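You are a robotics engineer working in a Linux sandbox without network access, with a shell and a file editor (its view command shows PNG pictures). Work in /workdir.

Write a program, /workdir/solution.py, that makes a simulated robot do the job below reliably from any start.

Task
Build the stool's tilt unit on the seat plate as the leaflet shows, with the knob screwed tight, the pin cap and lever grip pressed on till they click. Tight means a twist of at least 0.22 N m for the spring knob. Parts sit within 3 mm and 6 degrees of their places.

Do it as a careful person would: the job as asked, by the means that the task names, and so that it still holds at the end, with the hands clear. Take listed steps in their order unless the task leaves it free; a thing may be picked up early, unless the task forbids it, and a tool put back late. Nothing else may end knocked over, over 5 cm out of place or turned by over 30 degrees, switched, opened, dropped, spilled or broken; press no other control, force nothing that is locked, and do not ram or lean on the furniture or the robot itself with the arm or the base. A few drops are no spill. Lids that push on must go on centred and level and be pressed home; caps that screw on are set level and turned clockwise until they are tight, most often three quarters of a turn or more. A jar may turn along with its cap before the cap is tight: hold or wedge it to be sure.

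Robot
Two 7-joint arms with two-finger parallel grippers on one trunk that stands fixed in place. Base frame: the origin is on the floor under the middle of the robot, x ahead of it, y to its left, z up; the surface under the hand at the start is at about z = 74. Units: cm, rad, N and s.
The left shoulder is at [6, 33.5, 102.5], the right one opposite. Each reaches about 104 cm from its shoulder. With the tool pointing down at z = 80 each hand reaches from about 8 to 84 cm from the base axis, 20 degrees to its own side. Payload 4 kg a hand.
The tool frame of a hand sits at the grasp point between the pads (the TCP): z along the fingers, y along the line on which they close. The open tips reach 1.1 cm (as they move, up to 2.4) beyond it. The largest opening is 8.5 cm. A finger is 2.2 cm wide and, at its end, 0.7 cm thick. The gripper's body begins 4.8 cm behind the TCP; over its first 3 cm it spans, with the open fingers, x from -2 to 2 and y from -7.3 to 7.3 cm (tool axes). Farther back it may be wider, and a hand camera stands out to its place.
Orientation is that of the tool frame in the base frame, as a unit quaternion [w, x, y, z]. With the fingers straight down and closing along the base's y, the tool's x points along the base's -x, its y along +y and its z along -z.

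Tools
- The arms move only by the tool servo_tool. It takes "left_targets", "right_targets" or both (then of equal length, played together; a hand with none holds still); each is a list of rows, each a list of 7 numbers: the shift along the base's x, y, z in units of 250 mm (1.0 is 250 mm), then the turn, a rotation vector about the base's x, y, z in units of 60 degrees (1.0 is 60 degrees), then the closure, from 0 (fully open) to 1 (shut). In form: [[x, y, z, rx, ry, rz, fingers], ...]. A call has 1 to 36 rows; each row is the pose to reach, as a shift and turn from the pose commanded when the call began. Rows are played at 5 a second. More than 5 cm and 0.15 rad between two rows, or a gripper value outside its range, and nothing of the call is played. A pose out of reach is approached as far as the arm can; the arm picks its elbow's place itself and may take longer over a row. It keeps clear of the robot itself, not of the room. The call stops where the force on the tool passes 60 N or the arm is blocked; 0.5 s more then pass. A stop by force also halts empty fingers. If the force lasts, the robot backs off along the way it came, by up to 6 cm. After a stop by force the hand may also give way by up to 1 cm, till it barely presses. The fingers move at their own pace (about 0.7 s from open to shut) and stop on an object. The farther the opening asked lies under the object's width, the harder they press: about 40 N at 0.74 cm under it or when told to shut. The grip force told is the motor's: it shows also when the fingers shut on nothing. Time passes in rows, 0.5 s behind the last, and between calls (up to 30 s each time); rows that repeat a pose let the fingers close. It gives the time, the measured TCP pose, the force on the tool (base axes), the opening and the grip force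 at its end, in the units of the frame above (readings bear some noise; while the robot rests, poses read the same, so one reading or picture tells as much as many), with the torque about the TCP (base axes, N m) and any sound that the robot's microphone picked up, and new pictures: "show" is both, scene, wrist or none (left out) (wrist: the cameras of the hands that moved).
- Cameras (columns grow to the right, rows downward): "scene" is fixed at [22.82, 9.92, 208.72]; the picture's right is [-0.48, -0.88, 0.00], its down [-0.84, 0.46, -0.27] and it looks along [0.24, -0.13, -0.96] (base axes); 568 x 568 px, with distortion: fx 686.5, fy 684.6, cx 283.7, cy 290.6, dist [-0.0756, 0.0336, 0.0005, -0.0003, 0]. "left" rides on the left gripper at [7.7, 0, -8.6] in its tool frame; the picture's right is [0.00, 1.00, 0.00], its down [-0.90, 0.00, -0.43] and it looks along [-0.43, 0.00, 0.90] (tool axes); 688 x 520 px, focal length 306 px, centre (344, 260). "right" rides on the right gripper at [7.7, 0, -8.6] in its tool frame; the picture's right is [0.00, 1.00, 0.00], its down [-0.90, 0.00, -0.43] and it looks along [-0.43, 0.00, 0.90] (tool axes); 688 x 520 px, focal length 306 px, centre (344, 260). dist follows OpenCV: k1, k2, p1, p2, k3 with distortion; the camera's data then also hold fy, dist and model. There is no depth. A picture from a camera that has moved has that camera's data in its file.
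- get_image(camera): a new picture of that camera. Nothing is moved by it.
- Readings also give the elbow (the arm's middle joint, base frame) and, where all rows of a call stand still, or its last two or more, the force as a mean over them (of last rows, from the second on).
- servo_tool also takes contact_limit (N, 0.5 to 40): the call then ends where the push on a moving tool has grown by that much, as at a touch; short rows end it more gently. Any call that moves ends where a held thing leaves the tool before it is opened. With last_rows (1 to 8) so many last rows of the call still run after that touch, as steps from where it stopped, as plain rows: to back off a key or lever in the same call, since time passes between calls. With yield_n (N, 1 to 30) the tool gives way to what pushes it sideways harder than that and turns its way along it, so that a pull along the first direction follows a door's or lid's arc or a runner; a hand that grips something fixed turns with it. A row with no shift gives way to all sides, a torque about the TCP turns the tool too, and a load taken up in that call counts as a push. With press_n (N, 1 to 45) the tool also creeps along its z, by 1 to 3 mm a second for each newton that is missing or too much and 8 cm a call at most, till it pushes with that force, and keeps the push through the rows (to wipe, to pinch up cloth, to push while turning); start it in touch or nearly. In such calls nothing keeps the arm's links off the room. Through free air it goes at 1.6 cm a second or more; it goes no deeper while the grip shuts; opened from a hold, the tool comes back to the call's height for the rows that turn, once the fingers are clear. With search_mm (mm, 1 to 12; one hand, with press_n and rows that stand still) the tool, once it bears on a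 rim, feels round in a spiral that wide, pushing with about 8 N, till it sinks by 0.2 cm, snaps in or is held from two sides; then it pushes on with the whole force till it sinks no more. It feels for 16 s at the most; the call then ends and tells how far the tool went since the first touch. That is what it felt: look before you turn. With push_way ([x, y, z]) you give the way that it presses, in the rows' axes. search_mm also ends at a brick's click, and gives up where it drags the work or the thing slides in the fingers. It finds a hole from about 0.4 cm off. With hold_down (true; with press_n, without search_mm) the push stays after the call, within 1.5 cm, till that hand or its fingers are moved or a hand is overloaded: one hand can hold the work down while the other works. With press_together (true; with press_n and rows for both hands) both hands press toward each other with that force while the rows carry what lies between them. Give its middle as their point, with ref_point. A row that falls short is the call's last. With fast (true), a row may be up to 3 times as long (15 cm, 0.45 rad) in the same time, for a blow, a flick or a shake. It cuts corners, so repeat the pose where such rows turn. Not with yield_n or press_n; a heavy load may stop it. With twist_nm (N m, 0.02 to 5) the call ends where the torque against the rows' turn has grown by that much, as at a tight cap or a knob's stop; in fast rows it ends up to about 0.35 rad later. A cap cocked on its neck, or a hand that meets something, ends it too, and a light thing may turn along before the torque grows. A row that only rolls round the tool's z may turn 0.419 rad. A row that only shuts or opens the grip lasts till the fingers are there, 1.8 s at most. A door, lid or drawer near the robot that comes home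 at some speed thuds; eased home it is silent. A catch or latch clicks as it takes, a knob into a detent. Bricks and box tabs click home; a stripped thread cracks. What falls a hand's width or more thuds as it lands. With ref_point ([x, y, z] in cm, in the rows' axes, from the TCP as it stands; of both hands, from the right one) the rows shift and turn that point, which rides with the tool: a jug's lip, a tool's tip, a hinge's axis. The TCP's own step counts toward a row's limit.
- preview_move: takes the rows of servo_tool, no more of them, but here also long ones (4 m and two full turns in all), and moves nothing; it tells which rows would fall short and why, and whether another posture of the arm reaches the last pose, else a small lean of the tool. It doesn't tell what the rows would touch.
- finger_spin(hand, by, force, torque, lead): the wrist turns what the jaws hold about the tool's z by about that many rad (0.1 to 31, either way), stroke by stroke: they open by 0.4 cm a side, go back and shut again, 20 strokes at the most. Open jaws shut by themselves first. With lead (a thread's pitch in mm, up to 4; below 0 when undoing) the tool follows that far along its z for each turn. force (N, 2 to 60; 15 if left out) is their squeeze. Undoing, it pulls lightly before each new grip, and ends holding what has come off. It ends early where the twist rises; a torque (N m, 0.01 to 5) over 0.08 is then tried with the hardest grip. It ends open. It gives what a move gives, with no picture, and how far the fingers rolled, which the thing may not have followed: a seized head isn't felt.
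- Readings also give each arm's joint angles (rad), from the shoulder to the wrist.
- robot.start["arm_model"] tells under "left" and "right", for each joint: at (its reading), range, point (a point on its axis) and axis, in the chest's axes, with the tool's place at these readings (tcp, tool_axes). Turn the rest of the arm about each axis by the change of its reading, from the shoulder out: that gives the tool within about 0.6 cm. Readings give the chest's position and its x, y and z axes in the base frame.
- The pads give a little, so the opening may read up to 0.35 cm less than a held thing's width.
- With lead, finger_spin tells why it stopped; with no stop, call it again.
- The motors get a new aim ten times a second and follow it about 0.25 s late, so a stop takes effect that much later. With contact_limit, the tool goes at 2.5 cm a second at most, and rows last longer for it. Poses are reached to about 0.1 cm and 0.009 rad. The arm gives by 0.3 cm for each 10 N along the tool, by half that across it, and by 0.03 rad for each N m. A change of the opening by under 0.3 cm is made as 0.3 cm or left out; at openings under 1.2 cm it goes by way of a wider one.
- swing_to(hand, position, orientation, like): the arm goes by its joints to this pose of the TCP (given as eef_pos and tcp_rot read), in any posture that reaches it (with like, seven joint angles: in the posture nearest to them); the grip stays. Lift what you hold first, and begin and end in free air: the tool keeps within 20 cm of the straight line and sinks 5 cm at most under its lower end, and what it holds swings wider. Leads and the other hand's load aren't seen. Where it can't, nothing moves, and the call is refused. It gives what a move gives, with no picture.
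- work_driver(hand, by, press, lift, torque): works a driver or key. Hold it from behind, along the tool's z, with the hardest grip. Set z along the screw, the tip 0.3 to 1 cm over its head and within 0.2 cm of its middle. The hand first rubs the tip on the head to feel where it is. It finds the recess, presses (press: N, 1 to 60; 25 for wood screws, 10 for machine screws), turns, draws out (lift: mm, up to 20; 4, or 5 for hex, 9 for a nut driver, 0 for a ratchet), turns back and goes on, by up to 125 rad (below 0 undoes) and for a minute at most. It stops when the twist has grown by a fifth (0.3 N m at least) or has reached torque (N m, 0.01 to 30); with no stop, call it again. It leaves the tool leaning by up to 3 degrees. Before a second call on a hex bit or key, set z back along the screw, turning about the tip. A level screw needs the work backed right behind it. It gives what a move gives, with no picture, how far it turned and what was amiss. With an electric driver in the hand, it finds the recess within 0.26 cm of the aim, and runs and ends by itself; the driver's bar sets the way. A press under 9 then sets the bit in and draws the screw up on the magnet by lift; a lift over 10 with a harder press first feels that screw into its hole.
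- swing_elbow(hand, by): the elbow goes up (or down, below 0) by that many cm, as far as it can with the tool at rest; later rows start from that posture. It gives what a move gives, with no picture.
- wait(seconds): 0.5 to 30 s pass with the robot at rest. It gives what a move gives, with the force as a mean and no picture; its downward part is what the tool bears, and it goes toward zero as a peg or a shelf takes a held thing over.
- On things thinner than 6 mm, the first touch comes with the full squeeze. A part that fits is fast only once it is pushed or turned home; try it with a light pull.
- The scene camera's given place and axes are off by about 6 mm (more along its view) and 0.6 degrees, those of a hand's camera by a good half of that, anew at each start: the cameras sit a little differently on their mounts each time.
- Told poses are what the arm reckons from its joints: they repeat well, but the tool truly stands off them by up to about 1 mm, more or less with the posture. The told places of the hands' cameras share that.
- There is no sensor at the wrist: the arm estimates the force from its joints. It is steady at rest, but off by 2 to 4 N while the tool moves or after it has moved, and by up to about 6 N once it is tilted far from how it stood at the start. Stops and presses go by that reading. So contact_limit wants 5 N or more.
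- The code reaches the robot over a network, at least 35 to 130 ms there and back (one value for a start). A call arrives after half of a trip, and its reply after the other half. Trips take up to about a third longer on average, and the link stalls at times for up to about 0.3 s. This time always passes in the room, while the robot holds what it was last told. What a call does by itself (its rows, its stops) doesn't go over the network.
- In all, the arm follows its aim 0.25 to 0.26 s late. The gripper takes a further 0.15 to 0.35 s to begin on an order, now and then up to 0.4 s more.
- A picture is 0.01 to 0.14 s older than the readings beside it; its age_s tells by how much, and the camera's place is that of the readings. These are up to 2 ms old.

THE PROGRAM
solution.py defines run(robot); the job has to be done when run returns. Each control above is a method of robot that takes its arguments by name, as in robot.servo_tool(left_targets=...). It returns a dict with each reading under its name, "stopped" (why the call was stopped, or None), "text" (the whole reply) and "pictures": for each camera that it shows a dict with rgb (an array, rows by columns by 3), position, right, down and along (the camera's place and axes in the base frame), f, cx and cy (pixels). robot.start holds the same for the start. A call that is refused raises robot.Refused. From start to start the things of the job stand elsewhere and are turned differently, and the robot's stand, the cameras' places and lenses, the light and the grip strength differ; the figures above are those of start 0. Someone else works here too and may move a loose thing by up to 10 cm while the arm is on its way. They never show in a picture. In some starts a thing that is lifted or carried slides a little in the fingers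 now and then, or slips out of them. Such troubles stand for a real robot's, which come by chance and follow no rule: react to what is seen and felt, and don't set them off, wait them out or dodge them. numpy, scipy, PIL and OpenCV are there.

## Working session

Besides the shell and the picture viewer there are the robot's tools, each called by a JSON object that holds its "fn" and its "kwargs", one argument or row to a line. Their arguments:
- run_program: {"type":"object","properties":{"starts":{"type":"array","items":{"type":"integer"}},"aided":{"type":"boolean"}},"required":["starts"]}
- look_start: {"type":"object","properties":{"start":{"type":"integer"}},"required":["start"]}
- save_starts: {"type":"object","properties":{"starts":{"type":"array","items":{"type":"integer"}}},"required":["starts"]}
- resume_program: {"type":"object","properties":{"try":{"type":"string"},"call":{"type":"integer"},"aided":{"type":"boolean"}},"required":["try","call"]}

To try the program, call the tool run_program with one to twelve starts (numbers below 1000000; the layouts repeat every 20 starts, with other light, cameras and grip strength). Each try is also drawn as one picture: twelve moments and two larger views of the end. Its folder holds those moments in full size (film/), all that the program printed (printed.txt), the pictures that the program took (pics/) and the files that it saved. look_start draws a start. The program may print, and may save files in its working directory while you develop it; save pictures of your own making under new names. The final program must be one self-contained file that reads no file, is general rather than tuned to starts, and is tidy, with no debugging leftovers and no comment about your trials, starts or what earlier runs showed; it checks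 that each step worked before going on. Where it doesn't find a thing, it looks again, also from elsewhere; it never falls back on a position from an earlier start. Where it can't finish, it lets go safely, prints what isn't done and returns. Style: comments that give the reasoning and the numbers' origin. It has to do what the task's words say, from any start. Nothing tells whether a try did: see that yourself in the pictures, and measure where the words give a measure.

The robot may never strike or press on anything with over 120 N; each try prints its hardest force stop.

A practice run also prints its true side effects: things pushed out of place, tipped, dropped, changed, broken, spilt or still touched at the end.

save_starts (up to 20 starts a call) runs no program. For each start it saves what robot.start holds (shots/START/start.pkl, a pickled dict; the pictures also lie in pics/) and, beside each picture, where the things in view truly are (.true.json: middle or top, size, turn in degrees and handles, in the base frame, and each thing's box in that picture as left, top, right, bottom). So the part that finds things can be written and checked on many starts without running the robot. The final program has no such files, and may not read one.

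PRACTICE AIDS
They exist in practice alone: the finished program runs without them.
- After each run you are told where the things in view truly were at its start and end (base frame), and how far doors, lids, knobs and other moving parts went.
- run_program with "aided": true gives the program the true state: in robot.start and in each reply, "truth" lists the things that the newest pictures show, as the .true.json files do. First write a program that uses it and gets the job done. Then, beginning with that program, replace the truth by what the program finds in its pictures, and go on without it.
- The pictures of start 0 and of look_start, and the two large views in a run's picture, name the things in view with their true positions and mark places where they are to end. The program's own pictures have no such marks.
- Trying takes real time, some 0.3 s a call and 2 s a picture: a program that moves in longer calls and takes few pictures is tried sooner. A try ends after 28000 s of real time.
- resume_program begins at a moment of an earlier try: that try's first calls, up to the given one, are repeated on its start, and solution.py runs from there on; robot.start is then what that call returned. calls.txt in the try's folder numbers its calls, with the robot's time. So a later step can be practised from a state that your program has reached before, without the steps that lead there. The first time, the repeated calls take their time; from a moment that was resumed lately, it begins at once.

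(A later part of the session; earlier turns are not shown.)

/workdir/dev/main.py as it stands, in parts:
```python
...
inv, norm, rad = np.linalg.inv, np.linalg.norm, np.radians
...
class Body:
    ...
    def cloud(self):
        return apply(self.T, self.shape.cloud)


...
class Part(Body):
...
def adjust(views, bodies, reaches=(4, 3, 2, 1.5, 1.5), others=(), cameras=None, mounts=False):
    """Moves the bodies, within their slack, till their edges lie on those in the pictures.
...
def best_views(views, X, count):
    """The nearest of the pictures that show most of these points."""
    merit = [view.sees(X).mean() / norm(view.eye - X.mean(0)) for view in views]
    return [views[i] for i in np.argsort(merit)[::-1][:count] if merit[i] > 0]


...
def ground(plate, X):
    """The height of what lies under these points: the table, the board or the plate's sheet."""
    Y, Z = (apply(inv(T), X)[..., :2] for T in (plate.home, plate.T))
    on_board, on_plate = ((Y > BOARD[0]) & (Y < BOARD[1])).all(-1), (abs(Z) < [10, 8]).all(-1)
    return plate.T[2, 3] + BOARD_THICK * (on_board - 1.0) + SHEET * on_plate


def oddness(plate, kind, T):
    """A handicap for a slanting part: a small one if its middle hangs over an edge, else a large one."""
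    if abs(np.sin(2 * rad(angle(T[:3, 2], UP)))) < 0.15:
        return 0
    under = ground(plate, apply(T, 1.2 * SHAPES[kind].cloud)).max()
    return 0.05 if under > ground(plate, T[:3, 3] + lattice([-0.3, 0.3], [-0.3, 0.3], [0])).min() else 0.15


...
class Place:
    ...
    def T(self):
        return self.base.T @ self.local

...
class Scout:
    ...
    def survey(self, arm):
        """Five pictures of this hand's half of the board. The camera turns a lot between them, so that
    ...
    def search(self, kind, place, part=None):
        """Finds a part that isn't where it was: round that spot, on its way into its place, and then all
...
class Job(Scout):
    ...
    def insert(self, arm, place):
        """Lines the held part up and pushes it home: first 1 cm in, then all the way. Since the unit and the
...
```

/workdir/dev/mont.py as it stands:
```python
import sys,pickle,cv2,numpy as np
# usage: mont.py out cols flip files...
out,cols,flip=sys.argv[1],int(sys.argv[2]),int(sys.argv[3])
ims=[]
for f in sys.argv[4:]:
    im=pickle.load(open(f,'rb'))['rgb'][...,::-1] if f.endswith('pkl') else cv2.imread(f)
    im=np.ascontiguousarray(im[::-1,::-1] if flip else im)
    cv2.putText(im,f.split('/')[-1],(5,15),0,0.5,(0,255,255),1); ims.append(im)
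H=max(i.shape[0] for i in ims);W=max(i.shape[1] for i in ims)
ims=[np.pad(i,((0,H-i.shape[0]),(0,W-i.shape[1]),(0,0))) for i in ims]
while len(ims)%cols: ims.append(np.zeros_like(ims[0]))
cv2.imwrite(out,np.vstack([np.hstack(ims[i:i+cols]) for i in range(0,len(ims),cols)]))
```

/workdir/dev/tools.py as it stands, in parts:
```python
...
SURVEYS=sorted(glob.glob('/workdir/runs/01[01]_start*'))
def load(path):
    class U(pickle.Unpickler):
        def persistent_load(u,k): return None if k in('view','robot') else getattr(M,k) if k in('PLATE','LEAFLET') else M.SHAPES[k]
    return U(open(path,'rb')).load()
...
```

```bash
cd /workdir; rm -f runs/*/parts.pkl; (python3 t10.py 3.5 23 28 35 20 24 27 > /tmp/p1.txt 2>&1 & python3 t10.py 3.5 29 31 33 34 36 38 > /tmp/p2.txt 2>&1; wait); cat /tmp/p1.txt /tmp/p2.txt
```

```text
start 23 [64.615 -3.702]
  stop    21.1s cost 2.5 right tilt 60 x 0.00 depth 0.29 +2.2 lean 30/60 strain 0.0/0.1 via [-16.    4.    0.5] [ 0. -0.  1.]
  stop     0.4s cost 1.1 right tilt 10 x -0.38 depth 0.24 +2.2 lean 10/10 strain 0.0/0.0 
  knob     0.7s cost 0.9 right tilt -20 x 0.46 depth 0.65 +2.2 lean 20/20 strain 0.0/0.0 via [-15.    7.    1.3] [ 0. -0.  1.]
  knob     0.1s cost 0.5 left  tilt 0 x 0.00 depth 0.80 +2.2 lean 0/0 strain 0.0/0.0 
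start 28 [68.189  6.965]
  knob     0.8s cost 1.6 right tilt 40 x -0.55 depth 0.46 +2.2 lean 29/40 strain 0.0/0.0 via [-15.   -6.    1.3] [ 0. -0.  1.]
  knob     0.1s cost 0.5 left  tilt 0 x 0.00 depth 0.80 +2.2 lean 0/0 strain 0.0/0.0 
start 35 [68.181  6.88 ]
  knob     0.8s cost 1.3 right tilt 30 x -0.51 depth 0.62 +2.2 lean 30/30 strain 0.0/0.0 via [-15.   -6.    1.3] [-0. -0.  1.]
  knob     0.1s cost 0.5 left  tilt 0 x 0.00 depth 0.80 +2.2 lean 0/0 strain 0.0/0.0 
start 20 [68.186 -0.153]
  knob     0.6s cost 0.8 right tilt 10 x 0.00 depth 0.61 +2.2 lean 10/10 strain 0.1/0.0 via [-15.    7.    1.3] [-0.  0.  1.]
  knob     0.1s cost 0.5 left  tilt 0 x 0.00 depth 0.80 +2.2 lean 0/0 strain 0.0/0.0 
start 24 [64.664 -3.619]
  stop    36.2s cost 3.3 left  tilt 60 x 0.00 depth 0.09 +2.2 lean 31/60 strain 0.0/0.0 via [-16.    4.    0.5] [-0.  0.  1.]
  stop     0.4s cost 1.1 right tilt 10 x -0.38 depth 0.24 +2.2 lean 10/10 strain 0.0/0.0 
  spring   1.4s cost 3.5 right tilt 50 x 0.42 depth 0.53 +2.2 lean 42/50 strain 0.0/0.0 
start 27 [68.121 -0.134]
  knob     0.7s cost 0.9 right tilt -20 x 0.46 depth 0.65 +2.2 lean 20/20 strain 0.0/0.0 via [-15.    7.    1.3] [-0. -0.  1.]
  knob     0.1s cost 0.5 left  tilt 0 x 0.00 depth 0.80 +2.2 lean 0/0 strain 0.0/0.0 
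start 29 [64.666 -3.644]
start 31 [68.23 -0.11]
  knob     0.7s cost 0.9 right tilt 20 x -0.46 depth 0.65 +2.2 lean 8/20 strain 0.1/0.0 via [-15.    7.    1.3] [-0.  0.  1.]
  knob     0.1s cost 0.5 left  tilt 0 x 0.00 depth 0.80 +2.2 lean 0/0 strain 0.0/0.0 
start 33 [64.646  3.4  ]
  knob     0.6s cost 0.7 right tilt 10 x 0.00 depth 0.61 +2.2 lean 10/10 strain 0.0/0.0 via [-15.    7.    1.3] [ 0. -0.  1.]
  knob     0.1s cost 0.5 left  tilt 0 x 0.00 depth 0.80 +2.2 lean 0/0 strain 0.0/0.0 
start 34 [68.225 -0.163]
  cap      5.1s cost 1.5 right tilt -90 x 0.00 depth 0.20 +2.2 lean 0/0 strain 0.0/0.0 via [-16.    3.    0.9] [-0.  1.  0.]
  cap      0.8s cost 2.9 right tilt -110 x -1.13 depth -0.02 +2.2 lean 20/20 strain 0.1/0.0 
  knob     0.8s cost 1.1 right tilt 20 x -0.46 depth 0.65 +2.2 lean 20/20 strain 0.6/0.0 via [-15.    7.    1.3] [ 0. -0.  1.]
  knob     0.1s cost 0.5 left  tilt 0 x 0.00 depth 0.80 +2.2 lean 0/0 strain 0.0/0.0 
start 36 [64.682 -3.608]
  knob     9.1s NONE at [ 18.814 -31.627   0.55 ]
start 38 [68.18  -0.164]
  knob     0.7s cost 0.9 right tilt 20 x -0.46 depth 0.65 +2.2 lean 20/20 strain 0.1/0.0 via [-15.    7.    1.3] [0. 0. 1.]
  knob     0.1s cost 0.5 right tilt 0 x 0.00 depth 0.80 +2.2 lean 0/0 strain 0.0/0.0 
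```

{"fn": "run_program", "kwargs": {
  "starts": [40,42,45]
}}

```text
start 40: the program ran to its end; ended at 1360 s after 519 calls; force stops 0; side effects: none; picture: runs/026_start40/film.png
truly, at the start (base frame, cm): rubber stop middle [53.5, 20.5, 75.4], turned 138.0 degrees; rubber stop middle [50.4, 16.1, 75.4], turned -109.0 degrees; rubber stop middle [53.9, 7.4, 75.4], turned 81.0 degrees; rocker housing middle [63.7, 24.9, 76.4], turned -90.0 degrees; pivot pin middle [79.1, 21.3, 76.8], turned 0.0 degrees; lift sleeve middle [51.9, -10.2, 76.9], turned -55.0 degrees; spring seat middle [49.9, -29.6, 75.6], turned -66.0 degrees; coil spring middle [66.8, -22.9, 76.9], turned 150.0 degrees; spring disc middle [81.7, -16.1, 76.0], turned -90.0 degrees; lever rod middle [54.2, -20.1, 76.8], turned -180.0 degrees; pin cap middle [59.6, -25.3, 76.8], turned 0.0 degrees; spring knob middle [81.3, -28.3, 76.2], turned -4.0 degrees; lever grip middle [59.6, -16.0, 76.8], turned 0.0 degrees; seat plate middle [68.2, -0.1, 80.3], turned -90.0 degrees; orange t-shirt middle [70.3, -49.9, 76.4], its own corners (two of the hem, then the upper outer ends) [[51.5, -50.3, 74.2], [67.8, -47.2, 74.1], [60.3, -41.3, 74.1], [69.7, -61.8, 76.5]], the middle of its top edge [69.7, -45.8, 78.8], 21% lying open
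truly, at the end (base frame, cm): rocker housing middle [68.1, -0.1, 77.8], turned -90.0 degrees; pivot pin middle [68.5, -0.1, 77.8], turned 0.0 degrees; lift sleeve middle [72.4, -0.1, 78.9], turned -23.0 degrees; spring seat middle [62.1, -0.1, 80.0], turned -151.0 degrees; coil spring middle [62.1, -0.1, 82.1], turned 41.0 degrees; lever rod middle [75.5, -5.5, 77.7], turned 174.0 degrees; pin cap middle [68.5, -4.0, 77.8], turned 0.0 degrees; spring knob middle [62.1, -0.1, 85.7], turned -60.0 degrees; lever grip middle [75.6, -12.6, 77.5], turned 6.0 degrees; orange t-shirt middle [70.3, -49.9, 76.4], its own corners (two of the hem, then the upper outer ends) [[51.5, -50.3, 74.2], [67.8, -47.2, 74.1], [60.3, -41.3, 74.1], [69.7, -61.8, 76.5]], the middle of its top edge [69.7, -45.8, 78.8], 21% lying open

start 42: the program ran to its end; ended at 1271 s after 464 calls; force stops 0; side effects: none; picture: runs/026_start42/film.png
truly, at the start (base frame, cm): rubber stop middle [50.8, -5.1, 75.4], turned -104.0 degrees; rubber stop middle [50.1, 20.6, 75.4], turned 124.0 degrees; rubber stop middle [57.0, 19.8, 75.4], turned -138.0 degrees; rocker housing middle [62.5, 30.4, 76.4], turned 93.0 degrees; pivot pin middle [79.1, 21.3, 76.8], turned 0.0 degrees; lift sleeve middle [66.7, -13.6, 76.9], turned -90.0 degrees; spring seat middle [66.7, -20.6, 75.6], turned -90.0 degrees; coil spring middle [75.9, -28.7, 76.9], turned 55.0 degrees; spring disc middle [81.7, -16.1, 76.0], turned -90.0 degrees; lever rod middle [54.2, -20.1, 76.8], turned -180.0 degrees; pin cap middle [59.6, -25.3, 76.8], turned 0.0 degrees; spring knob middle [74.5, -22.1, 76.2], turned -126.0 degrees; lever grip middle [59.6, -16.0, 76.8], turned 0.0 degrees; seat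 plate middle [68.2, -0.1, 80.3], turned -90.0 degrees; tilt kit board middle [79.2, -0.1, 75.4], turned -90.0 degrees; orange t-shirt middle [70.3, -49.9, 76.4], its own corners (two of the hem, then the upper outer ends) [[51.5, -50.3, 74.2], [67.8, -47.2, 74.1], [60.3, -41.3, 74.1], [69.7, -61.8, 76.5]], the middle of its top edge [69.7, -45.8, 78.8], 21% lying open
truly, at the end (base frame, cm): rocker housing middle [68.5, -0.2, 77.8], turned -91.0 degrees; pivot pin middle [69.0, -0.3, 77.8], turned 179.0 degrees; lift sleeve middle [72.8, -0.3, 78.9], turned 33.0 degrees; spring seat middle [62.5, -0.1, 80.0], turned -106.0 degrees; coil spring middle [62.6, -0.1, 82.1], turned 153.0 degrees; lever rod middle [75.8, -5.7, 77.7], turned 173.0 degrees; pin cap middle [68.9, -4.2, 77.8], turned 0.0 degrees; spring knob middle [62.5, -0.2, 85.7], turned 141.0 degrees; lever grip middle [75.8, -12.8, 77.5], turned 13.0 degrees; orange t-shirt middle [70.3, -49.9, 76.4], its own corners (two of the hem, then the upper outer ends) [[51.5, -50.3, 74.2], [67.8, -47.2, 74.1], [60.3, -41.3, 74.1], [69.7, -61.8, 76.5]], the middle of its top edge [69.7, -45.8, 78.8], 21% lying open

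start 45: the program ran to its end; ended at 1431 s after 561 calls; force stops 0; side effects: none; picture: runs/026_start45/film.png
truly, at the start (base frame, cm): rubber stop middle [46.8, 26.3, 75.4], turned -144.0 degrees; rubber stop middle [70.6, 19.2, 75.4], turned -79.0 degrees; rubber stop middle [48.8, 11.7, 75.4], turned 152.0 degrees; rocker housing middle [60.2, 28.4, 76.4], turned -90.0 degrees; pivot pin middle [75.6, 24.8, 76.8], turned 0.0 degrees; lift sleeve middle [49.9, -5.3, 76.9], turned 126.0 degrees; spring seat middle [69.4, -20.2, 75.6], turned 159.0 degrees; coil spring middle [73.5, -26.9, 76.9], turned 2.0 degrees; spring disc middle [78.2, -12.6, 76.0], turned -90.0 degrees; lever rod middle [50.7, -16.6, 76.8], turned -180.0 degrees; pin cap middle [56.1, -21.8, 76.8], turned 0.0 degrees; spring knob middle [83.8, -22.1, 76.2], turned -49.0 degrees; lever grip middle [56.1, -12.5, 76.8], turned 0.0 degrees; seat plate middle [64.7, 3.4, 80.3], turned -90.0 degrees
truly, at the end (base frame, cm): rubber stop middle [71.8, 4.8, 75.8], turned -139.0 degrees; rocker housing middle [64.7, 3.3, 77.8], turned -91.0 degrees; pivot pin middle [65.2, 3.3, 77.8], turned 0.0 degrees; lift sleeve middle [69.0, 3.2, 78.9], turned 49.0 degrees; spring seat middle [58.7, 3.4, 80.0], turned -137.0 degrees; coil spring middle [58.8, 3.4, 82.1], turned 142.0 degrees; lever rod middle [71.9, -2.2, 77.7], turned 172.0 degrees; pin cap middle [65.1, -0.6, 77.8], turned 0.0 degrees; spring knob middle [58.7, 3.4, 85.7], turned -121.0 degrees; lever grip middle [71.8, -9.3, 77.5], turned 6.0 degrees; orange t-shirt middle [66.8, -46.4, 76.4], its own corners (two of the hem, then the upper outer ends) [[48.0, -46.7, 74.2], [64.3, -43.7, 74.1], [56.7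, -37.8, 74.1], [66.2, -58.3, 76.5]], the middle of its top edge [66.2, -42.3, 78.8], 21% lying open
```

```bash
cd /workdir; cat > dev/sum.sh <<'EOF'
#!/bin/bash
# short summary of runs
for d in "$@"; do echo "#### $d"; grep -E "TROUBLE|GAVE|CRASH|ALL DONE|search|snap|spin.*stopped|lost|Error" $d/notes.txt | sed -E "s/squeeze ([0-9]+) .*(heard: [a-z]+).*/squeeze \1 \2/; s/spin ([-0-9.]+) .*stopped: (.{20}).*/spin \1 \2/" | cut -c1-${W:-200}; done
EOF
chmod +x dev/sum.sh; dev/sum.sh runs/026_*; grep -E "sight|held|\] in " runs/026_start45/notes.txt | cut -c1-140 | awk 'NR<=200' | grep -E "sight" | awk '{print}' | head -70
```

```text
#### runs/026_start40
[64 205s] search stop 0.81 [-0.02 -0.02  0.02] [-0. -0.  1.] 
[85 252s] search stop 0.79 [-0.03  0.    0.04] [-0. -0.  1.] 
[106 296s] search stop 0.76 [4.43 7.88 0.02] [-0. -0.  1.] 
[150 400s] search stop 0.77 [-0.05 -0.11  0.01] [-0. -0.  1.] 
[266 744s] squeeze 20 heard: snap
[384 1104s] search knob 0.55 [-0.01  0.05 -0.07] [-0. -0.  1.] 
[408 2107s] spin 0.91 the twist at the wri
[410 2120s] TROUBLE the knob did not come tight at the end of its thread [[], []] 
[429 2168s] search knob 0.52 [ 0.12  0.04 -0.87] [-0.02  0.02  1.  ] 
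[442 2318s] spin 0.05 the twist at the wri
[507 2562s] squeeze 25 heard: snap
[517 2631s] ALL DONE 
#### runs/026_start42
[77 264s] TROUBLE the stop slipped out of the fingers [[], []] 
[95 290s] search stop 0.5 [-14.23  12.54  -2.4 ] [-0. -0.  1.] 
[116 332s] search stop 0.73 [-0.08 -0.09 -0.34] [-0. -0.  1.] 
[157 446s] search stop 0.76 [-0.1  -0.05 -0.  ] [-0. -0.  1.] 
[256 786s] squeeze 30 heard: snap
[375 2071s] spin 0.05 the twist at the wri
[452 2493s] squeeze 25 heard: snap
[462 2566s] ALL DONE 
#### runs/026_start45
[51 185s] TROUBLE the stop slipped out of the fingers [['stopped in row 3 (left hand): the held thing left the tool; the commanded pose is now the measured one'], []] 
[69 215s] search stop 0.82 [ 0.04 -0.08 -1.49] [-0. -0.  1.] 
[140 400s] TROUBLE the housing slipped out of the fingers [['stopped in row 8 (left hand): the held thing left the tool; the commanded pose is now the measured one'], []] 
[158 436s] search housing 0.79 [-0.18  2.93 -5.07] [0. 0. 1.] 
[234 679s] squeeze 20 heard: snap
[335 1008s] TROUBLE the spring does not go in [[], []] 
[357 1073s] search spring 0.64 [-0.13  0.39 -0.44] [-0. -0.  1.] 
[424 1234s] search knob 0.54 [ 0.05  0.05 -0.04] [-0.  0.  1.] 
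[450 2237s] spin 0.44 the twist at the wri
[452 2250s] TROUBLE the knob did not come tight at the end of its thread [[], []] 
[471 2293s] search knob 0.56 [ 0.11  0.02 -0.32] [-0.01  0.03  1.  ] 
[484 2445s] spin 0.09 the twist at the wri
[550 2795s] squeeze 30 heard: snap
[559 2849s] ALL DONE 
[81 255s] sight stop in hand [-0.04 -0.02 -0.03] [-0.06  0.49 -0.02] 0.73 short 13.09 <o081>
[83 258s] sight stop in hand [-0. -0.  0.] [-0.04  0.26 -0.02] 0.73 short 11.04 <o083>
[86 264s] sight stop in hand [0. 0. 0.] [-0.01 -0.   -0.  ] 0.64 short 9.26 <o086>
[90 286s] sight stop in hand [ 0.   -0.02  0.  ] [-0.09 -0.21 -0.06] 0.69 short -0.04 <o090>
[104 322s] sight stop in hand [ 0.   -0.01  0.01] [-0.01 -0.16 -0.  ] 0.77 short 3.37 <o104>
[106 325s] sight stop in hand [-0. -0.  0.] [-0.02 -0.1  -0.01] 0.73 short 1.52 <o106>
[109 332s] sight stop in hand [-0.02 -0.   -0.02] [-0.02 -0.32 -0.01] 0.68 short -0.03 <o109>
[123 359s] sight stop in hand [-0.03 -0.01 -0.02] [-0.03  0.03 -0.  ] 0.77 short 3.44 <o123>
[125 363s] sight stop in hand [ 0.   -0.    0.01] [-0.01  0.06 -0.  ] 0.73 short 1.46 <o125>
[128 370s] sight stop in hand [-0.01 -0.   -0.01] [ 0.01 -0.12  0.  ] 0.67 short -0.04 <o128>
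[169 465s] sight housing in hand [-0.01 -0.    0.01] [ 0.01  0.03 -0.03] 0.85 short 12.13 <o169>
[171 469s] sight housing in hand [-0.   -0.    0.01] [-0.03  0.04  0.01] 0.89 short 10.12 <o171>
[174 474s] sight housing in hand [-0.   -0.    0.01] [0.01 0.05 0.01] 0.89 short 8.28 <o174>
[178 489s] sight housing in hand [ 0.01 -0.01 -0.02] [0.1  0.03 0.13] 0.85 short 0.09 <o178>
[191 517s] sight pin in hand [-0.05  0.02 -0.05] [-0.14 -0.03 -0.26] 0.78 short 9.95 <o191>
[193 520s] sight pin in hand [0.01 0.   0.  ] [-0.03  0.01 -0.06] 0.78 short 8.0 <o193>
[196 527s] sight pin in hand [ 0.   -0.01  0.01] [0.03 0.41 0.07] 0.79 short 6.17 <o196>
[200 552s] sight pin in hand [ 0.01 -0.01  0.01] [-0.06  0.16 -0.11] 0.72 short 0.05 <o200>
[219 624s] sight cap in hand [ 0.   -0.03  0.01] [0.01 0.68 0.03] 0.58 short 3.71 <o219>
[221 628s] sight cap in hand [-0.   -0.01  0.  ] [0.   0.5  0.02] 0.61 short 1.78 <o221>
[224 638s] sight cap in hand [-0.01  0.   -0.  ] [0.   0.38 0.01] 0.56 short 0.0 <o224>
[255 771s] sight sleeve in hand [ 0.1 -0.   0.1] [0.08 0.91 0.02] 0.68 short 4.97 <o255>
[257 775s] sight sleeve in hand [-0.01  0.    0.01] [-0.02  0.14 -0.  ] 0.75 short 2.93 <o257>
[260 790s] sight sleeve in hand [0.02 0.   0.02] [-0.08  0.81 -0.01] 0.68 short 0.25 <o260>
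[274 826s] sight seat in hand [0.11 0.01 0.1 ] [-0.03  1.07  0.  ] 0.61 short 9.02 <o274>
[276 830s] sight seat in hand [ 0.   -0.    0.01] [-0.01 -0.1   0.  ] 0.61 short 7.07 <o276>
[279 840s] sight seat in hand [-0.01  0.   -0.  ] [0.03 0.68 0.  ] 0.62 short 5.32 <o279>
[282 864s] sight seat in hand [0.01 0.01 0.02] [ 0.03  0.52 -0.  ] 0.61 short 0.27 <o282>
[296 900s] sight spring in hand [0.01 0.01 0.  ] [ 0.05 -0.28  0.02] 0.65 short 8.34 <o296>
[298 904s] sight spring in hand [ 0.   -0.   -0.01] [0.14 0.05 0.05] 0.71 short 6.27 <o298>
[301 909s] sight spring in hand [ 0.15 -0.   -0.17] [-0.08 -2.17 -0.02] 0.72 short 4.62 <o301>
[304 919s] sight spring in hand [-0.02  0.01 -0.02] [-0.1  -1.67 -0.04] 0.7 short 0.41 <o304>
[306 924s] sight spring in hand [ 0. -0. -0.] [ 0.08 -0.4   0.03] 0.68 short 1.03 <o306>
[309 932s] sight spring in hand [-0.02  0.01 -0.01] [-0.17 -0.89 -0.08] 0.74 short 0.43 <o309>
[311 938s] sight spring in hand [ 0. -0. -0.] [-0.06 -0.22 -0.03] 0.7 short 1.08 <o311>
[314 946s] sight spring in hand [-0.02  0.   -0.02] [-0.03 -1.4  -0.03] 0.67 short 0.99 <o314>
[316 949s] sight spring in hand [-0. -0. -0.] [ 0.02 -0.24 -0.01] 0.7 short 1.63 <o316>
[319 958s] sight spring in hand [-0.01 -0.   -0.01] [ 0.03 -0.83  0.02] 0.72 short 0.41 <o319>
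[321 963s] sight spring in hand [-0. -0. -0.] [ 0.01 -0.05  0.01] 0.67 short 0.98 <o321>
[324 974s] sight spring in hand [-0.01 -0.   -0.01] [-0.02 -1.23 -0.01] 0.69 short 0.39 <o324>
[326 979s] sight spring in hand [ 0.  0. -0.] [ 0.07 -0.03  0.04] 0.7 short 0.99 <o326>
[329 988s] sight spring in hand [ 0. -0. -0.] [ 0.09 -0.1   0.05] 0.66 short 0.98 <o329>
[331 993s] sight spring in hand [ 0. -0. -0.] [-0.01 -0.01 -0.02] 0.63 short 1.53 <o331>
[334 1002s] sight spring in hand [ 0.03 -0.02  0.01] [0.29 0.75 0.15] 0.59 short 1.01 <o334>
[368 1100s] sight spring in hand [-0.02  0.01 -0.02] [-0.05 -0.4  -0.02] 0.63 short 8.37 <o368>
[370 1103s] sight spring in hand [-0.    0.   -0.01] [0.1  0.26 0.03] 0.65 short 6.34 <o370>
[373 1108s] sight spring in hand [ 0.01 -0.   -0.  ] [-0.12 -0.25 -0.05] 0.64 short 4.5 <o373>
[376 1117s] sight spring in hand [ 0.01  0.   -0.01] [-0.12 -0.86 -0.04] 0.57 short 0.15 <o376>
[390 1151s] sight disc in hand [-0.01 -0.01 -0.  ] [-0.01 -0.05 -0.01] 0.75 short 4.37 <o390>
[392 1154s] sight disc in hand [0.01 0.   0.01] [-0.01  0.3  -0.  ] 0.71 short 2.27 <o392>
[395 1164s] sight disc in hand [-0.    0.01  0.  ] [-0.02  0.06 -0.01] 0.67 short 0.04 <o395>
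[440 1297s] sight knob in hand [-0.  0.  0.] [-0.06  1.35  0.02] 0.46 short 3.19 <o440>
[442 1307s] sight knob in hand [-0. -0.  0.] [0.01 0.48 0.  ] 0.48 short 1.28 <o442>
[445 1323s] sight knob in hand [0. 0. 0.] [-0.    1.25  0.02] 0.51 short -0.11 <o445>
[483 2394s] sight knob in hand [-0.08 -0.02 -0.06] [-0.08 -0.32 -0.  ] 0.43 short -0.82 <o483>
[505 2516s] sight rod in hand [-0.04 -0.01 -0.05] [-0.01  0.53 -0.07] 0.43 short 6.78 <o505>
[507 2520s] sight rod in hand [ 0.01 -0.08  0.01] [0.02 0.09 0.16] 0.51 short 4.78 <o507>
[510 2528s] sight rod in hand [-0.01 -0.01 -0.01] [ 0.03 -0.55  0.14] 0.5 short 2.96 <o510>
[513 2545s] sight rod in hand [-0.   -0.02  0.  ] [ 0.03 -0.41  0.18] 0.54 short -0.13 <o513>
[533 2619s] sight grip in hand [0.03 0.   0.02] [0.   0.25 0.02] 0.92 short 4.61 <o533>
[535 2637s] sight grip in hand [0. 0. 0.] [0.01 0.05 0.05] 0.87 short 2.66 <o535>
[538 2666s] sight grip in hand [-0.  0. -0.] [-0.   -0.03 -0.01] 0.86 short -0.02 <o538>
```

View /workdir/runs/026_start45/film.png

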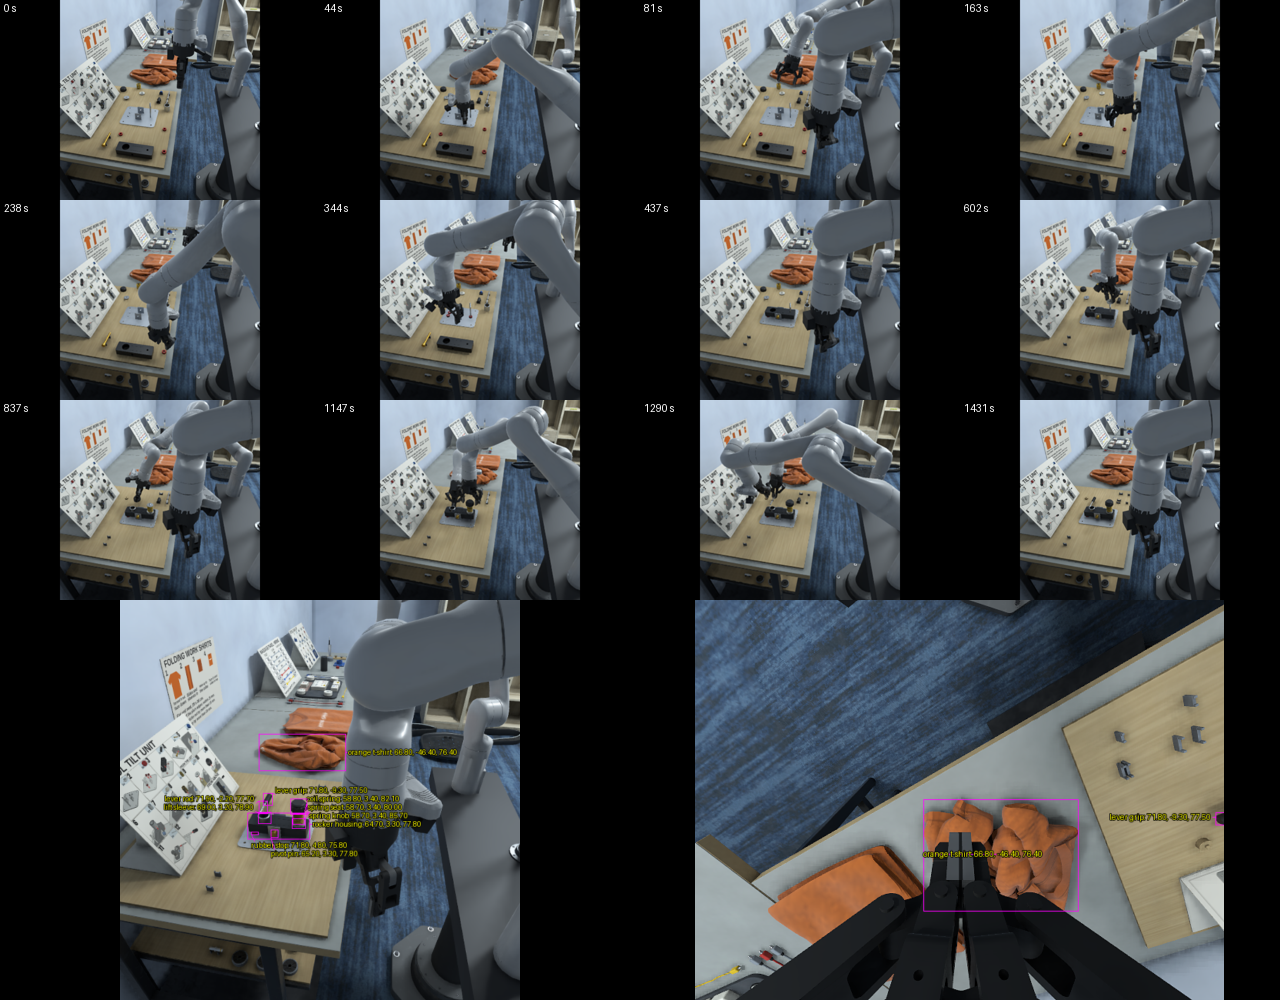

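```bash
cd /workdir/runs; sed -n '/STEP 0/,/STEP 3/p' 026_start40/notes.txt | grep -v "unit\|held\|carried\|sight" | cut -c1-150; echo; sed -n '/STEP 1 /,/STEP 3/p' 026_start42/notes.txt | grep -v "unit\|held\|sight" | cut -c1-150; echo; grep -h "spin\|steady" 026_*/notes.txt | cut -c1-200; sed -n '/STEP 8/,/STEP 9/p' 026_start45/notes.txt | grep "held\|\] in " | cut -c1-110 | head -12
```

```text
[43 135s] == STEP 0 stop on the stud 
[43 138s] plan stop left 1.77 [-0.85  0.    2.12] [ 0.5   0.   -0.87] True 
[47 175s] hover stop [-0.01 -0.01 -0.02] 0.72 <o047>
[50 181s] grip 2.63 1.98 0.7 [ 1.3 -0.3  0. ] 
[64 205s] search stop 0.81 [-0.02 -0.02  0.02] [-0. -0.  1.] 
[64 209s] plan stop left 1.77 [-0.85  0.    2.12] [ 0.5   0.   -0.87] True 
[68 221s] hover stop [-0.03  0.   -0.03] 0.7 <o068>
[71 228s] grip 2.41 1.98 1.7 [ 0.6 -0.5 -0.2] 
[85 252s] search stop 0.79 [-0.03  0.    0.04] [-0. -0.  1.] 
[85 255s] plan stop left 1.77 [-0.85  0.    2.12] [ 0.5   0.   -0.87] True 
[89 269s] hover stop [-0.01  0.05 -0.03] 0.71 <o089>
[92 275s] grip 1.78 1.98 0.0 [ 2.5 -1.  -0.2] 
[106 296s] search stop 0.76 [4.43 7.88 0.02] [-0. -0.  1.] 
[106 299s] plan stop left 1.77 [-0.85  0.    2.12] [ 0.5   0.   -0.87] True 
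[110 312s] hover stop [-0.01  0.05 -0.03] 0.74 <o110>
[113 317s] grip 1.89 1.98 4.6 [ 1.9  0.1 -0.4] 
[121 335s] in 9.5 [ 1.7 -0.7 -1.1] None 1.96 [] 
[125 353s] in 0 [ 1.3 -0.3  3.1] None 1.96 [] 
[129 364s] placed stop [-0.04 -0.03  0.17] 0.32 0.75 <o129>
[129 364s] == STEP 1 right stop 
[129 364s] plan stop left 1.26 [-0.4   0.    2.25] [ 0.34  0.   -0.94] True 
[133 369s] hover stop [-0.    0.03 -0.01] 0.72 <o133>
[136 375s] grip 2.15 1.98 0.0 [ 0.7 -0.9 -0.6] 
[150 400s] search stop 0.77 [-0.05 -0.11  0.01] [-0. -0.  1.] 
[150 400s] plan stop left 1.26 [-0.4   0.    2.25] [ 0.34  0.   -0.94] True 
[154 411s] hover stop [-0.    0.09 -0.02] 0.7 <o154>
[157 417s] grip 1.89 1.98 3.4 [2.6 0.9 1.4] 
[165 440s] in 0 [1.4 1.  2.7] None 1.92 [] 
[169 450s] placed stop [0.04 0.01 0.08] 0.21 0.8 <o169>
[169 450s] == STEP 2 left stop 
[169 450s] plan stop right 1.26 [-0.4   0.    2.25] [ 0.34  0.   -0.94] True 
[174 463s] hover stop [ 0.04  0.01 -0.03] 0.72 <o174>
[177 468s] grip 1.92 1.98 3.9 [ 0.9 -0.4  0.3] 
[185 488s] in 0 [-1.9 -0.4  5.1] None 2.0 [] 
[189 495s] placed stop [-0.02 -0.03  0.02] 0.4 0.8 <o189>
[189 495s] == STEP 3 housing 

[68 239s] == STEP 1 right stop 
[68 240s] plan stop left 1.26 [-0.4   0.    2.25] [ 0.34  0.   -0.94] True 
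[72 251s] hover stop [ 0.07 -0.   -0.02] 0.71 <o072>
[75 257s] grip 1.93 1.98 2.7 [ 0.8 -0.1 -1.5] 
[77 264s] TROUBLE the stop slipped out of the fingers [[], []] 
[95 290s] search stop 0.5 [-14.23  12.54  -2.4 ] [-0. -0.  1.] 
[95 291s] plan stop left 1.26 [-0.4   0.    2.25] [ 0.34  0.   -0.94] True 
[99 302s] hover stop [-0.03  0.24 -0.04] 0.67 <o099>
[102 308s] grip 1.75 1.98 0.2 [ 0.2 -1.3  0. ] 
[116 332s] search stop 0.73 [-0.08 -0.09 -0.34] [-0. -0.  1.] 
[116 333s] plan stop left 1.26 [-0.4   0.    2.25] [ 0.34  0.   -0.94] True 
[120 343s] hover stop [ 0.06  0.15 -0.02] 0.73 <o120>
[123 349s] grip 1.89 1.98 3.1 [-0.5 -0.3 -1.5] 
[126 362s] carried [-0.05 -0.08  0.08] 0.2 [ 0.48  1.07  0.07  0.89 -0.12  0.84  0.13] 
[131 373s] in 0 [ 1.5 -0.4  1.6] None 1.93 [] 
[135 380s] placed stop [-0.04  0.07 -0.05] 0.09 0.71 <o135>
[135 380s] == STEP 2 left stop 
[135 381s] plan stop right 1.37 [-0.8  0.   2.2] [ 0.34  0.   -0.94] True 
[140 401s] hover stop [-0.08 -0.03  0.  ] 0.74 <o140>
[143 408s] grip 2.69 1.98 0.1 [ 0.1 -0.4  0.3] 
[157 446s] search stop 0.76 [-0.1  -0.05 -0.  ] [-0. -0.  1.] 
[157 446s] plan stop right 1.26 [-0.4   0.    2.25] [ 0.34  0.   -0.94] True 
[161 456s] hover stop [ 0.04  0.03 -0.02] 0.74 <o161>
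[164 462s] grip 1.89 1.98 4.2 [-0.7  0.   0.9] 
[167 474s] carried [-0.02  0.02 -0.03] 0.32 [ 0.38  1.13  0.01  0.75 -0.26  1.    0.78] 
[172 484s] in 0 [-1.6 -1.9  4.6] None 1.96 [] 
[176 495s] placed stop [ 0.04 -0.03 -0.04] 0.26 0.79 <o176>
[176 495s] == STEP 3 housing 

[399 1164s] steady [ 0.03 -0.04  0.02] [-6.8 -3.3  9.9] 
[406 1480s] spin 0.72 [ 0.5 -0.7 -0.2] 6.85 ['fingers rolled: 13.265', 'strokes: 5'] 
[407 1770s] spin 0.8 [0.9 0.5 1. ] 6.77 ['fingers rolled: 12.566', 'strokes: 5'] 
[408 2107s] spin 0.91 [ 1.6  0.6 -0.1] 6.7 ['fingers rolled: 11.886', 'strokes: 6', 'stopped: the twist at the wrist rose to the torque asked for'] 
[440 2265s] steady [0.02 0.   0.02] [-5.2 -2.9  9.7] 
[442 2318s] spin 0.05 [ 1.1 -0.8 -0.8] 6.62 ['fingers rolled: 0.0', 'strokes: 2', 'stopped: the twist at the wrist rose to the torque asked for'] 
[366 1146s] steady [ 0.01  0.04 -0.02] [-4.   1.6  9.8] 
[373 1473s] spin 0.37 [-0.5 -0.6  1.3] 6.68 ['fingers rolled: 15.533', 'strokes: 6'] 
[374 1766s] spin 0.14 [-0.2  0.5  1. ] 6.65 ['fingers rolled: 12.566', 'strokes: 5'] 
[375 2071s] spin 0.05 [-0.5 -0.6  1.7] 6.68 ['fingers rolled: 9.652', 'strokes: 6', 'stopped: the twist at the wrist rose to the torque asked for'] 
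[439 1296s] steady [ 0.04 -0.02 -0.1 ] [-4.5 -2.   9.2] 
[448 1624s] spin 0.77 [ 0.8 -1.5 -0.6] 6.69 ['fingers rolled: 13.963', 'strokes: 5'] 
[449 1911s] spin 0.56 [ 0.  -0.2 -0.2] 6.66 ['fingers rolled: 12.566', 'strokes: 5'] 
[450 2237s] spin 0.44 [-1.  -0.1 -0.8] 6.66 ['fingers rolled: 11.432', 'strokes: 6', 'stopped: the twist at the wrist rose to the torque asked for'] 
[482 2393s] steady [ 0.05  0.05 -0.11] [-4.2 -1.5  9.2] 
[484 2445s] spin 0.09 [-0.3 -1.1 -1.2] 6.75 ['fingers rolled: 0.017', 'strokes: 2', 'stopped: the twist at the wrist rose to the torque asked for'] 
[296 900s] held 0.65 0.7 [ 0.02  0.01 -0.21] -1.97 
[298 904s] held 0.71 0.71 [-0.   -0.   -0.07] -0.35 
[300 908s] in 4.7 [-1.1  0.   0. ] None 3.04 [] 
[301 909s] held 0.56 0.72 [ 0.02 -0.   -0.22] -2.17 
[303 917s] in 0 [0.6 0.4 2. ] stopped in row 15 (right hand): the force on the tool changed by as much as was 
[304 919s] held 0.7 0.71 [-0.03  0.01 -0.06] -2.12 
[306 924s] held 0.68 0.68 [-0.   -0.   -0.06] -0.55 
[308 930s] in 0 [-0.2  1.   1.1] stopped in row 5 (right hand): the force on the tool changed by as much as wa
[309 932s] held 0.74 0.73 [-0.02  0.01 -0.02] -1.1 
[311 938s] held 0.7 0.7 [-0.   -0.   -0.01] -0.27 
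[313 945s] in 0 [-0.7  0.4 -0.6] stopped in row 3 (right hand): the force on the tool changed by as much as wa
[314 946s] held 0.67 0.69 [-0.03  0.   -0.01] -1.58 
```

```bash
cd /workdir; cat > dev/slides.py <<'EOF'
import sys,re,numpy as np
for d in sys.argv[1:]:
    held=None
    for l in open(d+'/notes.txt'):
        if '] held ' in l: held=l.split('] held ')[1].strip()
        m=re.search(r'\[(\d+) .*sight (\w+) in hand \[(.*?)\] \[(.*?)\] ([\d.]+) short ([-\d.]+)',l)
        if m:
            t=np.array(m[3].split(),float); r=np.array(m[4].split(),float)
            if np.linalg.norm(t)>0.11 or np.linalg.norm(r)>2 or float(m[5])<0.42: print(d[5:],m[1],m[2],t,r[1],'score',m[5],'short',m[6],'|',held)
EOF
python3 dev/slides.py runs/026_*; grep -h calibrated runs/026*/notes.txt; grep -A22 "^## 7[5-7] " runs/026_start42/log.txt | grep "##\|left_grip\|left_gras\|left_eef"; python3 dev/mont.py pics/a.png 2 0 runs/026_start42/o095_search.jpg runs/026_start42/o099_hover.jpg runs/026_start42/o116_search.jpg runs/026_start42/o120_hover.jpg
cat > t15.py <<'EOF'
import sys,glob; sys.path.insert(0,'dev')
from tools import *
from main import *
res={}
for d in SURVEYS:
    views,plate,st=survey(d)
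    parts=[Part(k,T) for k,T in pickle.load(open(d+'/parts.pkl','rb'))]
    for p in parts:
        if oddness(plate,p.kind,p.T) or abs(ground(plate,p.T[:3,3])-plate.T[2,3])>0.01: continue
        q=Part(p.kind,p.T,(0.3,0.3,0.3,0.001,0.001,0.1))
        adjust(best_views(views,p.cloud()[::20],6),[q],(3,2,1.5,1.5),[plate]+[o for o in parts if o is not p])
        res.setdefault(p.kind,[]).append(q.T[2,3]-plate.T[2,3])
    res.setdefault('plate',[]).append(plate.T[2,3])
for k,v in res.items(): print(k,np.median(v).round(3),np.std(v).round(3),len(v))
EOF
python3 t15.py
```

```text
026_start40 463 rod [-0.01 -0.05 -0.02] 0.21 score 0.4 short 6.86 | 0.4 0.46 [-0.32 -0.03 -0.29] 1.25
026_start42 56 stop [-0.14  0.01 -0.1 ] -0.29 score 0.79 short 12.75 | 0.79 0.8 [-0.18  0.01  0.06] -0.49
026_start42 65 stop [-0.11 -0.02 -0.09] -0.02 score 0.39 short -0.23 | 0.39 0.5 [-0.23 -0.03 -0.06] -8.07
026_start42 189 housing [ 0.14  0.   -0.28] 0.25 score 0.9 short 11.96 | 0.56 0.9 [-0.1  0.  -0.3] 0.25
026_start42 211 pin [-0.11  0.08 -0.11] -0.39 score 0.63 short 9.61 | 0.63 0.72 [-0.18  0.09 -0.14] 0.06
026_start45 255 sleeve [ 0.1 -0.   0.1] 0.91 score 0.68 short 4.97 | 0.68 0.73 [ 0.14 -0.    0.12] 1.06
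026_start45 274 seat [0.11 0.01 0.1 ] 1.07 score 0.61 short 9.02 | 0.61 0.68 [0.16 0.01 0.27] -0.49
026_start45 301 spring [ 0.15 -0.   -0.17] -2.17 score 0.72 short 4.62 | 0.56 0.72 [ 0.02 -0.   -0.22] -2.17
[43 83s] calibrated [68.21 -0.09 74.98] (0.79, 3850.36) [ 0.07  0.07  0.16 -0.   -0.    0.01] [ 0.1   0.11  0.09  0.    0.   -0.  ] 
[43 84s] calibrated [68.12 -0.14 75.01] (0.75, 3808.5) [-0.16  0.03 -1.34  0.    0.    0.  ] [-0.03  0.45 -0.54  0.   -0.   -0.  ] 
[43 86s] calibrated [64.7   3.39 75.05] (0.79, 3889.13) [ 0.22 -0.33 -0.91  0.    0.    0.01] [ 0.01 -0.26 -0.   -0.   -0.    0.01] 
## 75 servo_tool {'left_targets': '3 rows to [0.0, 0.0, 0.0, 0.0, 0.0, 0.0, 0.79]'} stopped=stopped in row 3 (left hand): the held thing left the tool; the commanded pose is now the measured one
left_eef_pos: [50.46, 20.86, 77.78]
left_gripper_width: 1.93
left_grasp_force: 2.7
## 76 servo_tool {'left_targets': '3 rows to [0.0, 0.0, 1.5, 0.0, 0.0, 0.0, 0.79]'} stopped=stopped in row 3 (left hand): the held thing left the tool; the commanded pose is now the measured one
left_eef_pos: [50.48, 20.87, 79.3]
left_gripper_width: 1.89
left_grasp_force: 1.1
## 77 servo_tool {'left_targets': '18 rows to [13.97, -13.15, 1.41, 9.86, -3.93, 62.44, 0.79]'} stopped=None
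left_eef_pos: [64.44, 7.7, 80.63]
left_gripper_width: 1.78
left_grasp_force: 0.0
## 78 servo_tool {'left_targets': '3 rows to [0.0, 0.0, 0.0, 0.0, 0.0, 0.0, 0.67]'} stopped=None
housing 1.428 0.026 12
stop 0.444 0.026 28
cap 1.853 0.037 12
spring 1.922 0.072 10
pin 1.89 0.019 12
knob 1.262 0.03 9
grip 1.828 0.022 12
disc 1.087 0.007 12
seat 0.634 0.045 9
rod 1.938 0.021 12
sleeve 1.916 0.036 12
plate 74.98 0.017 12
```

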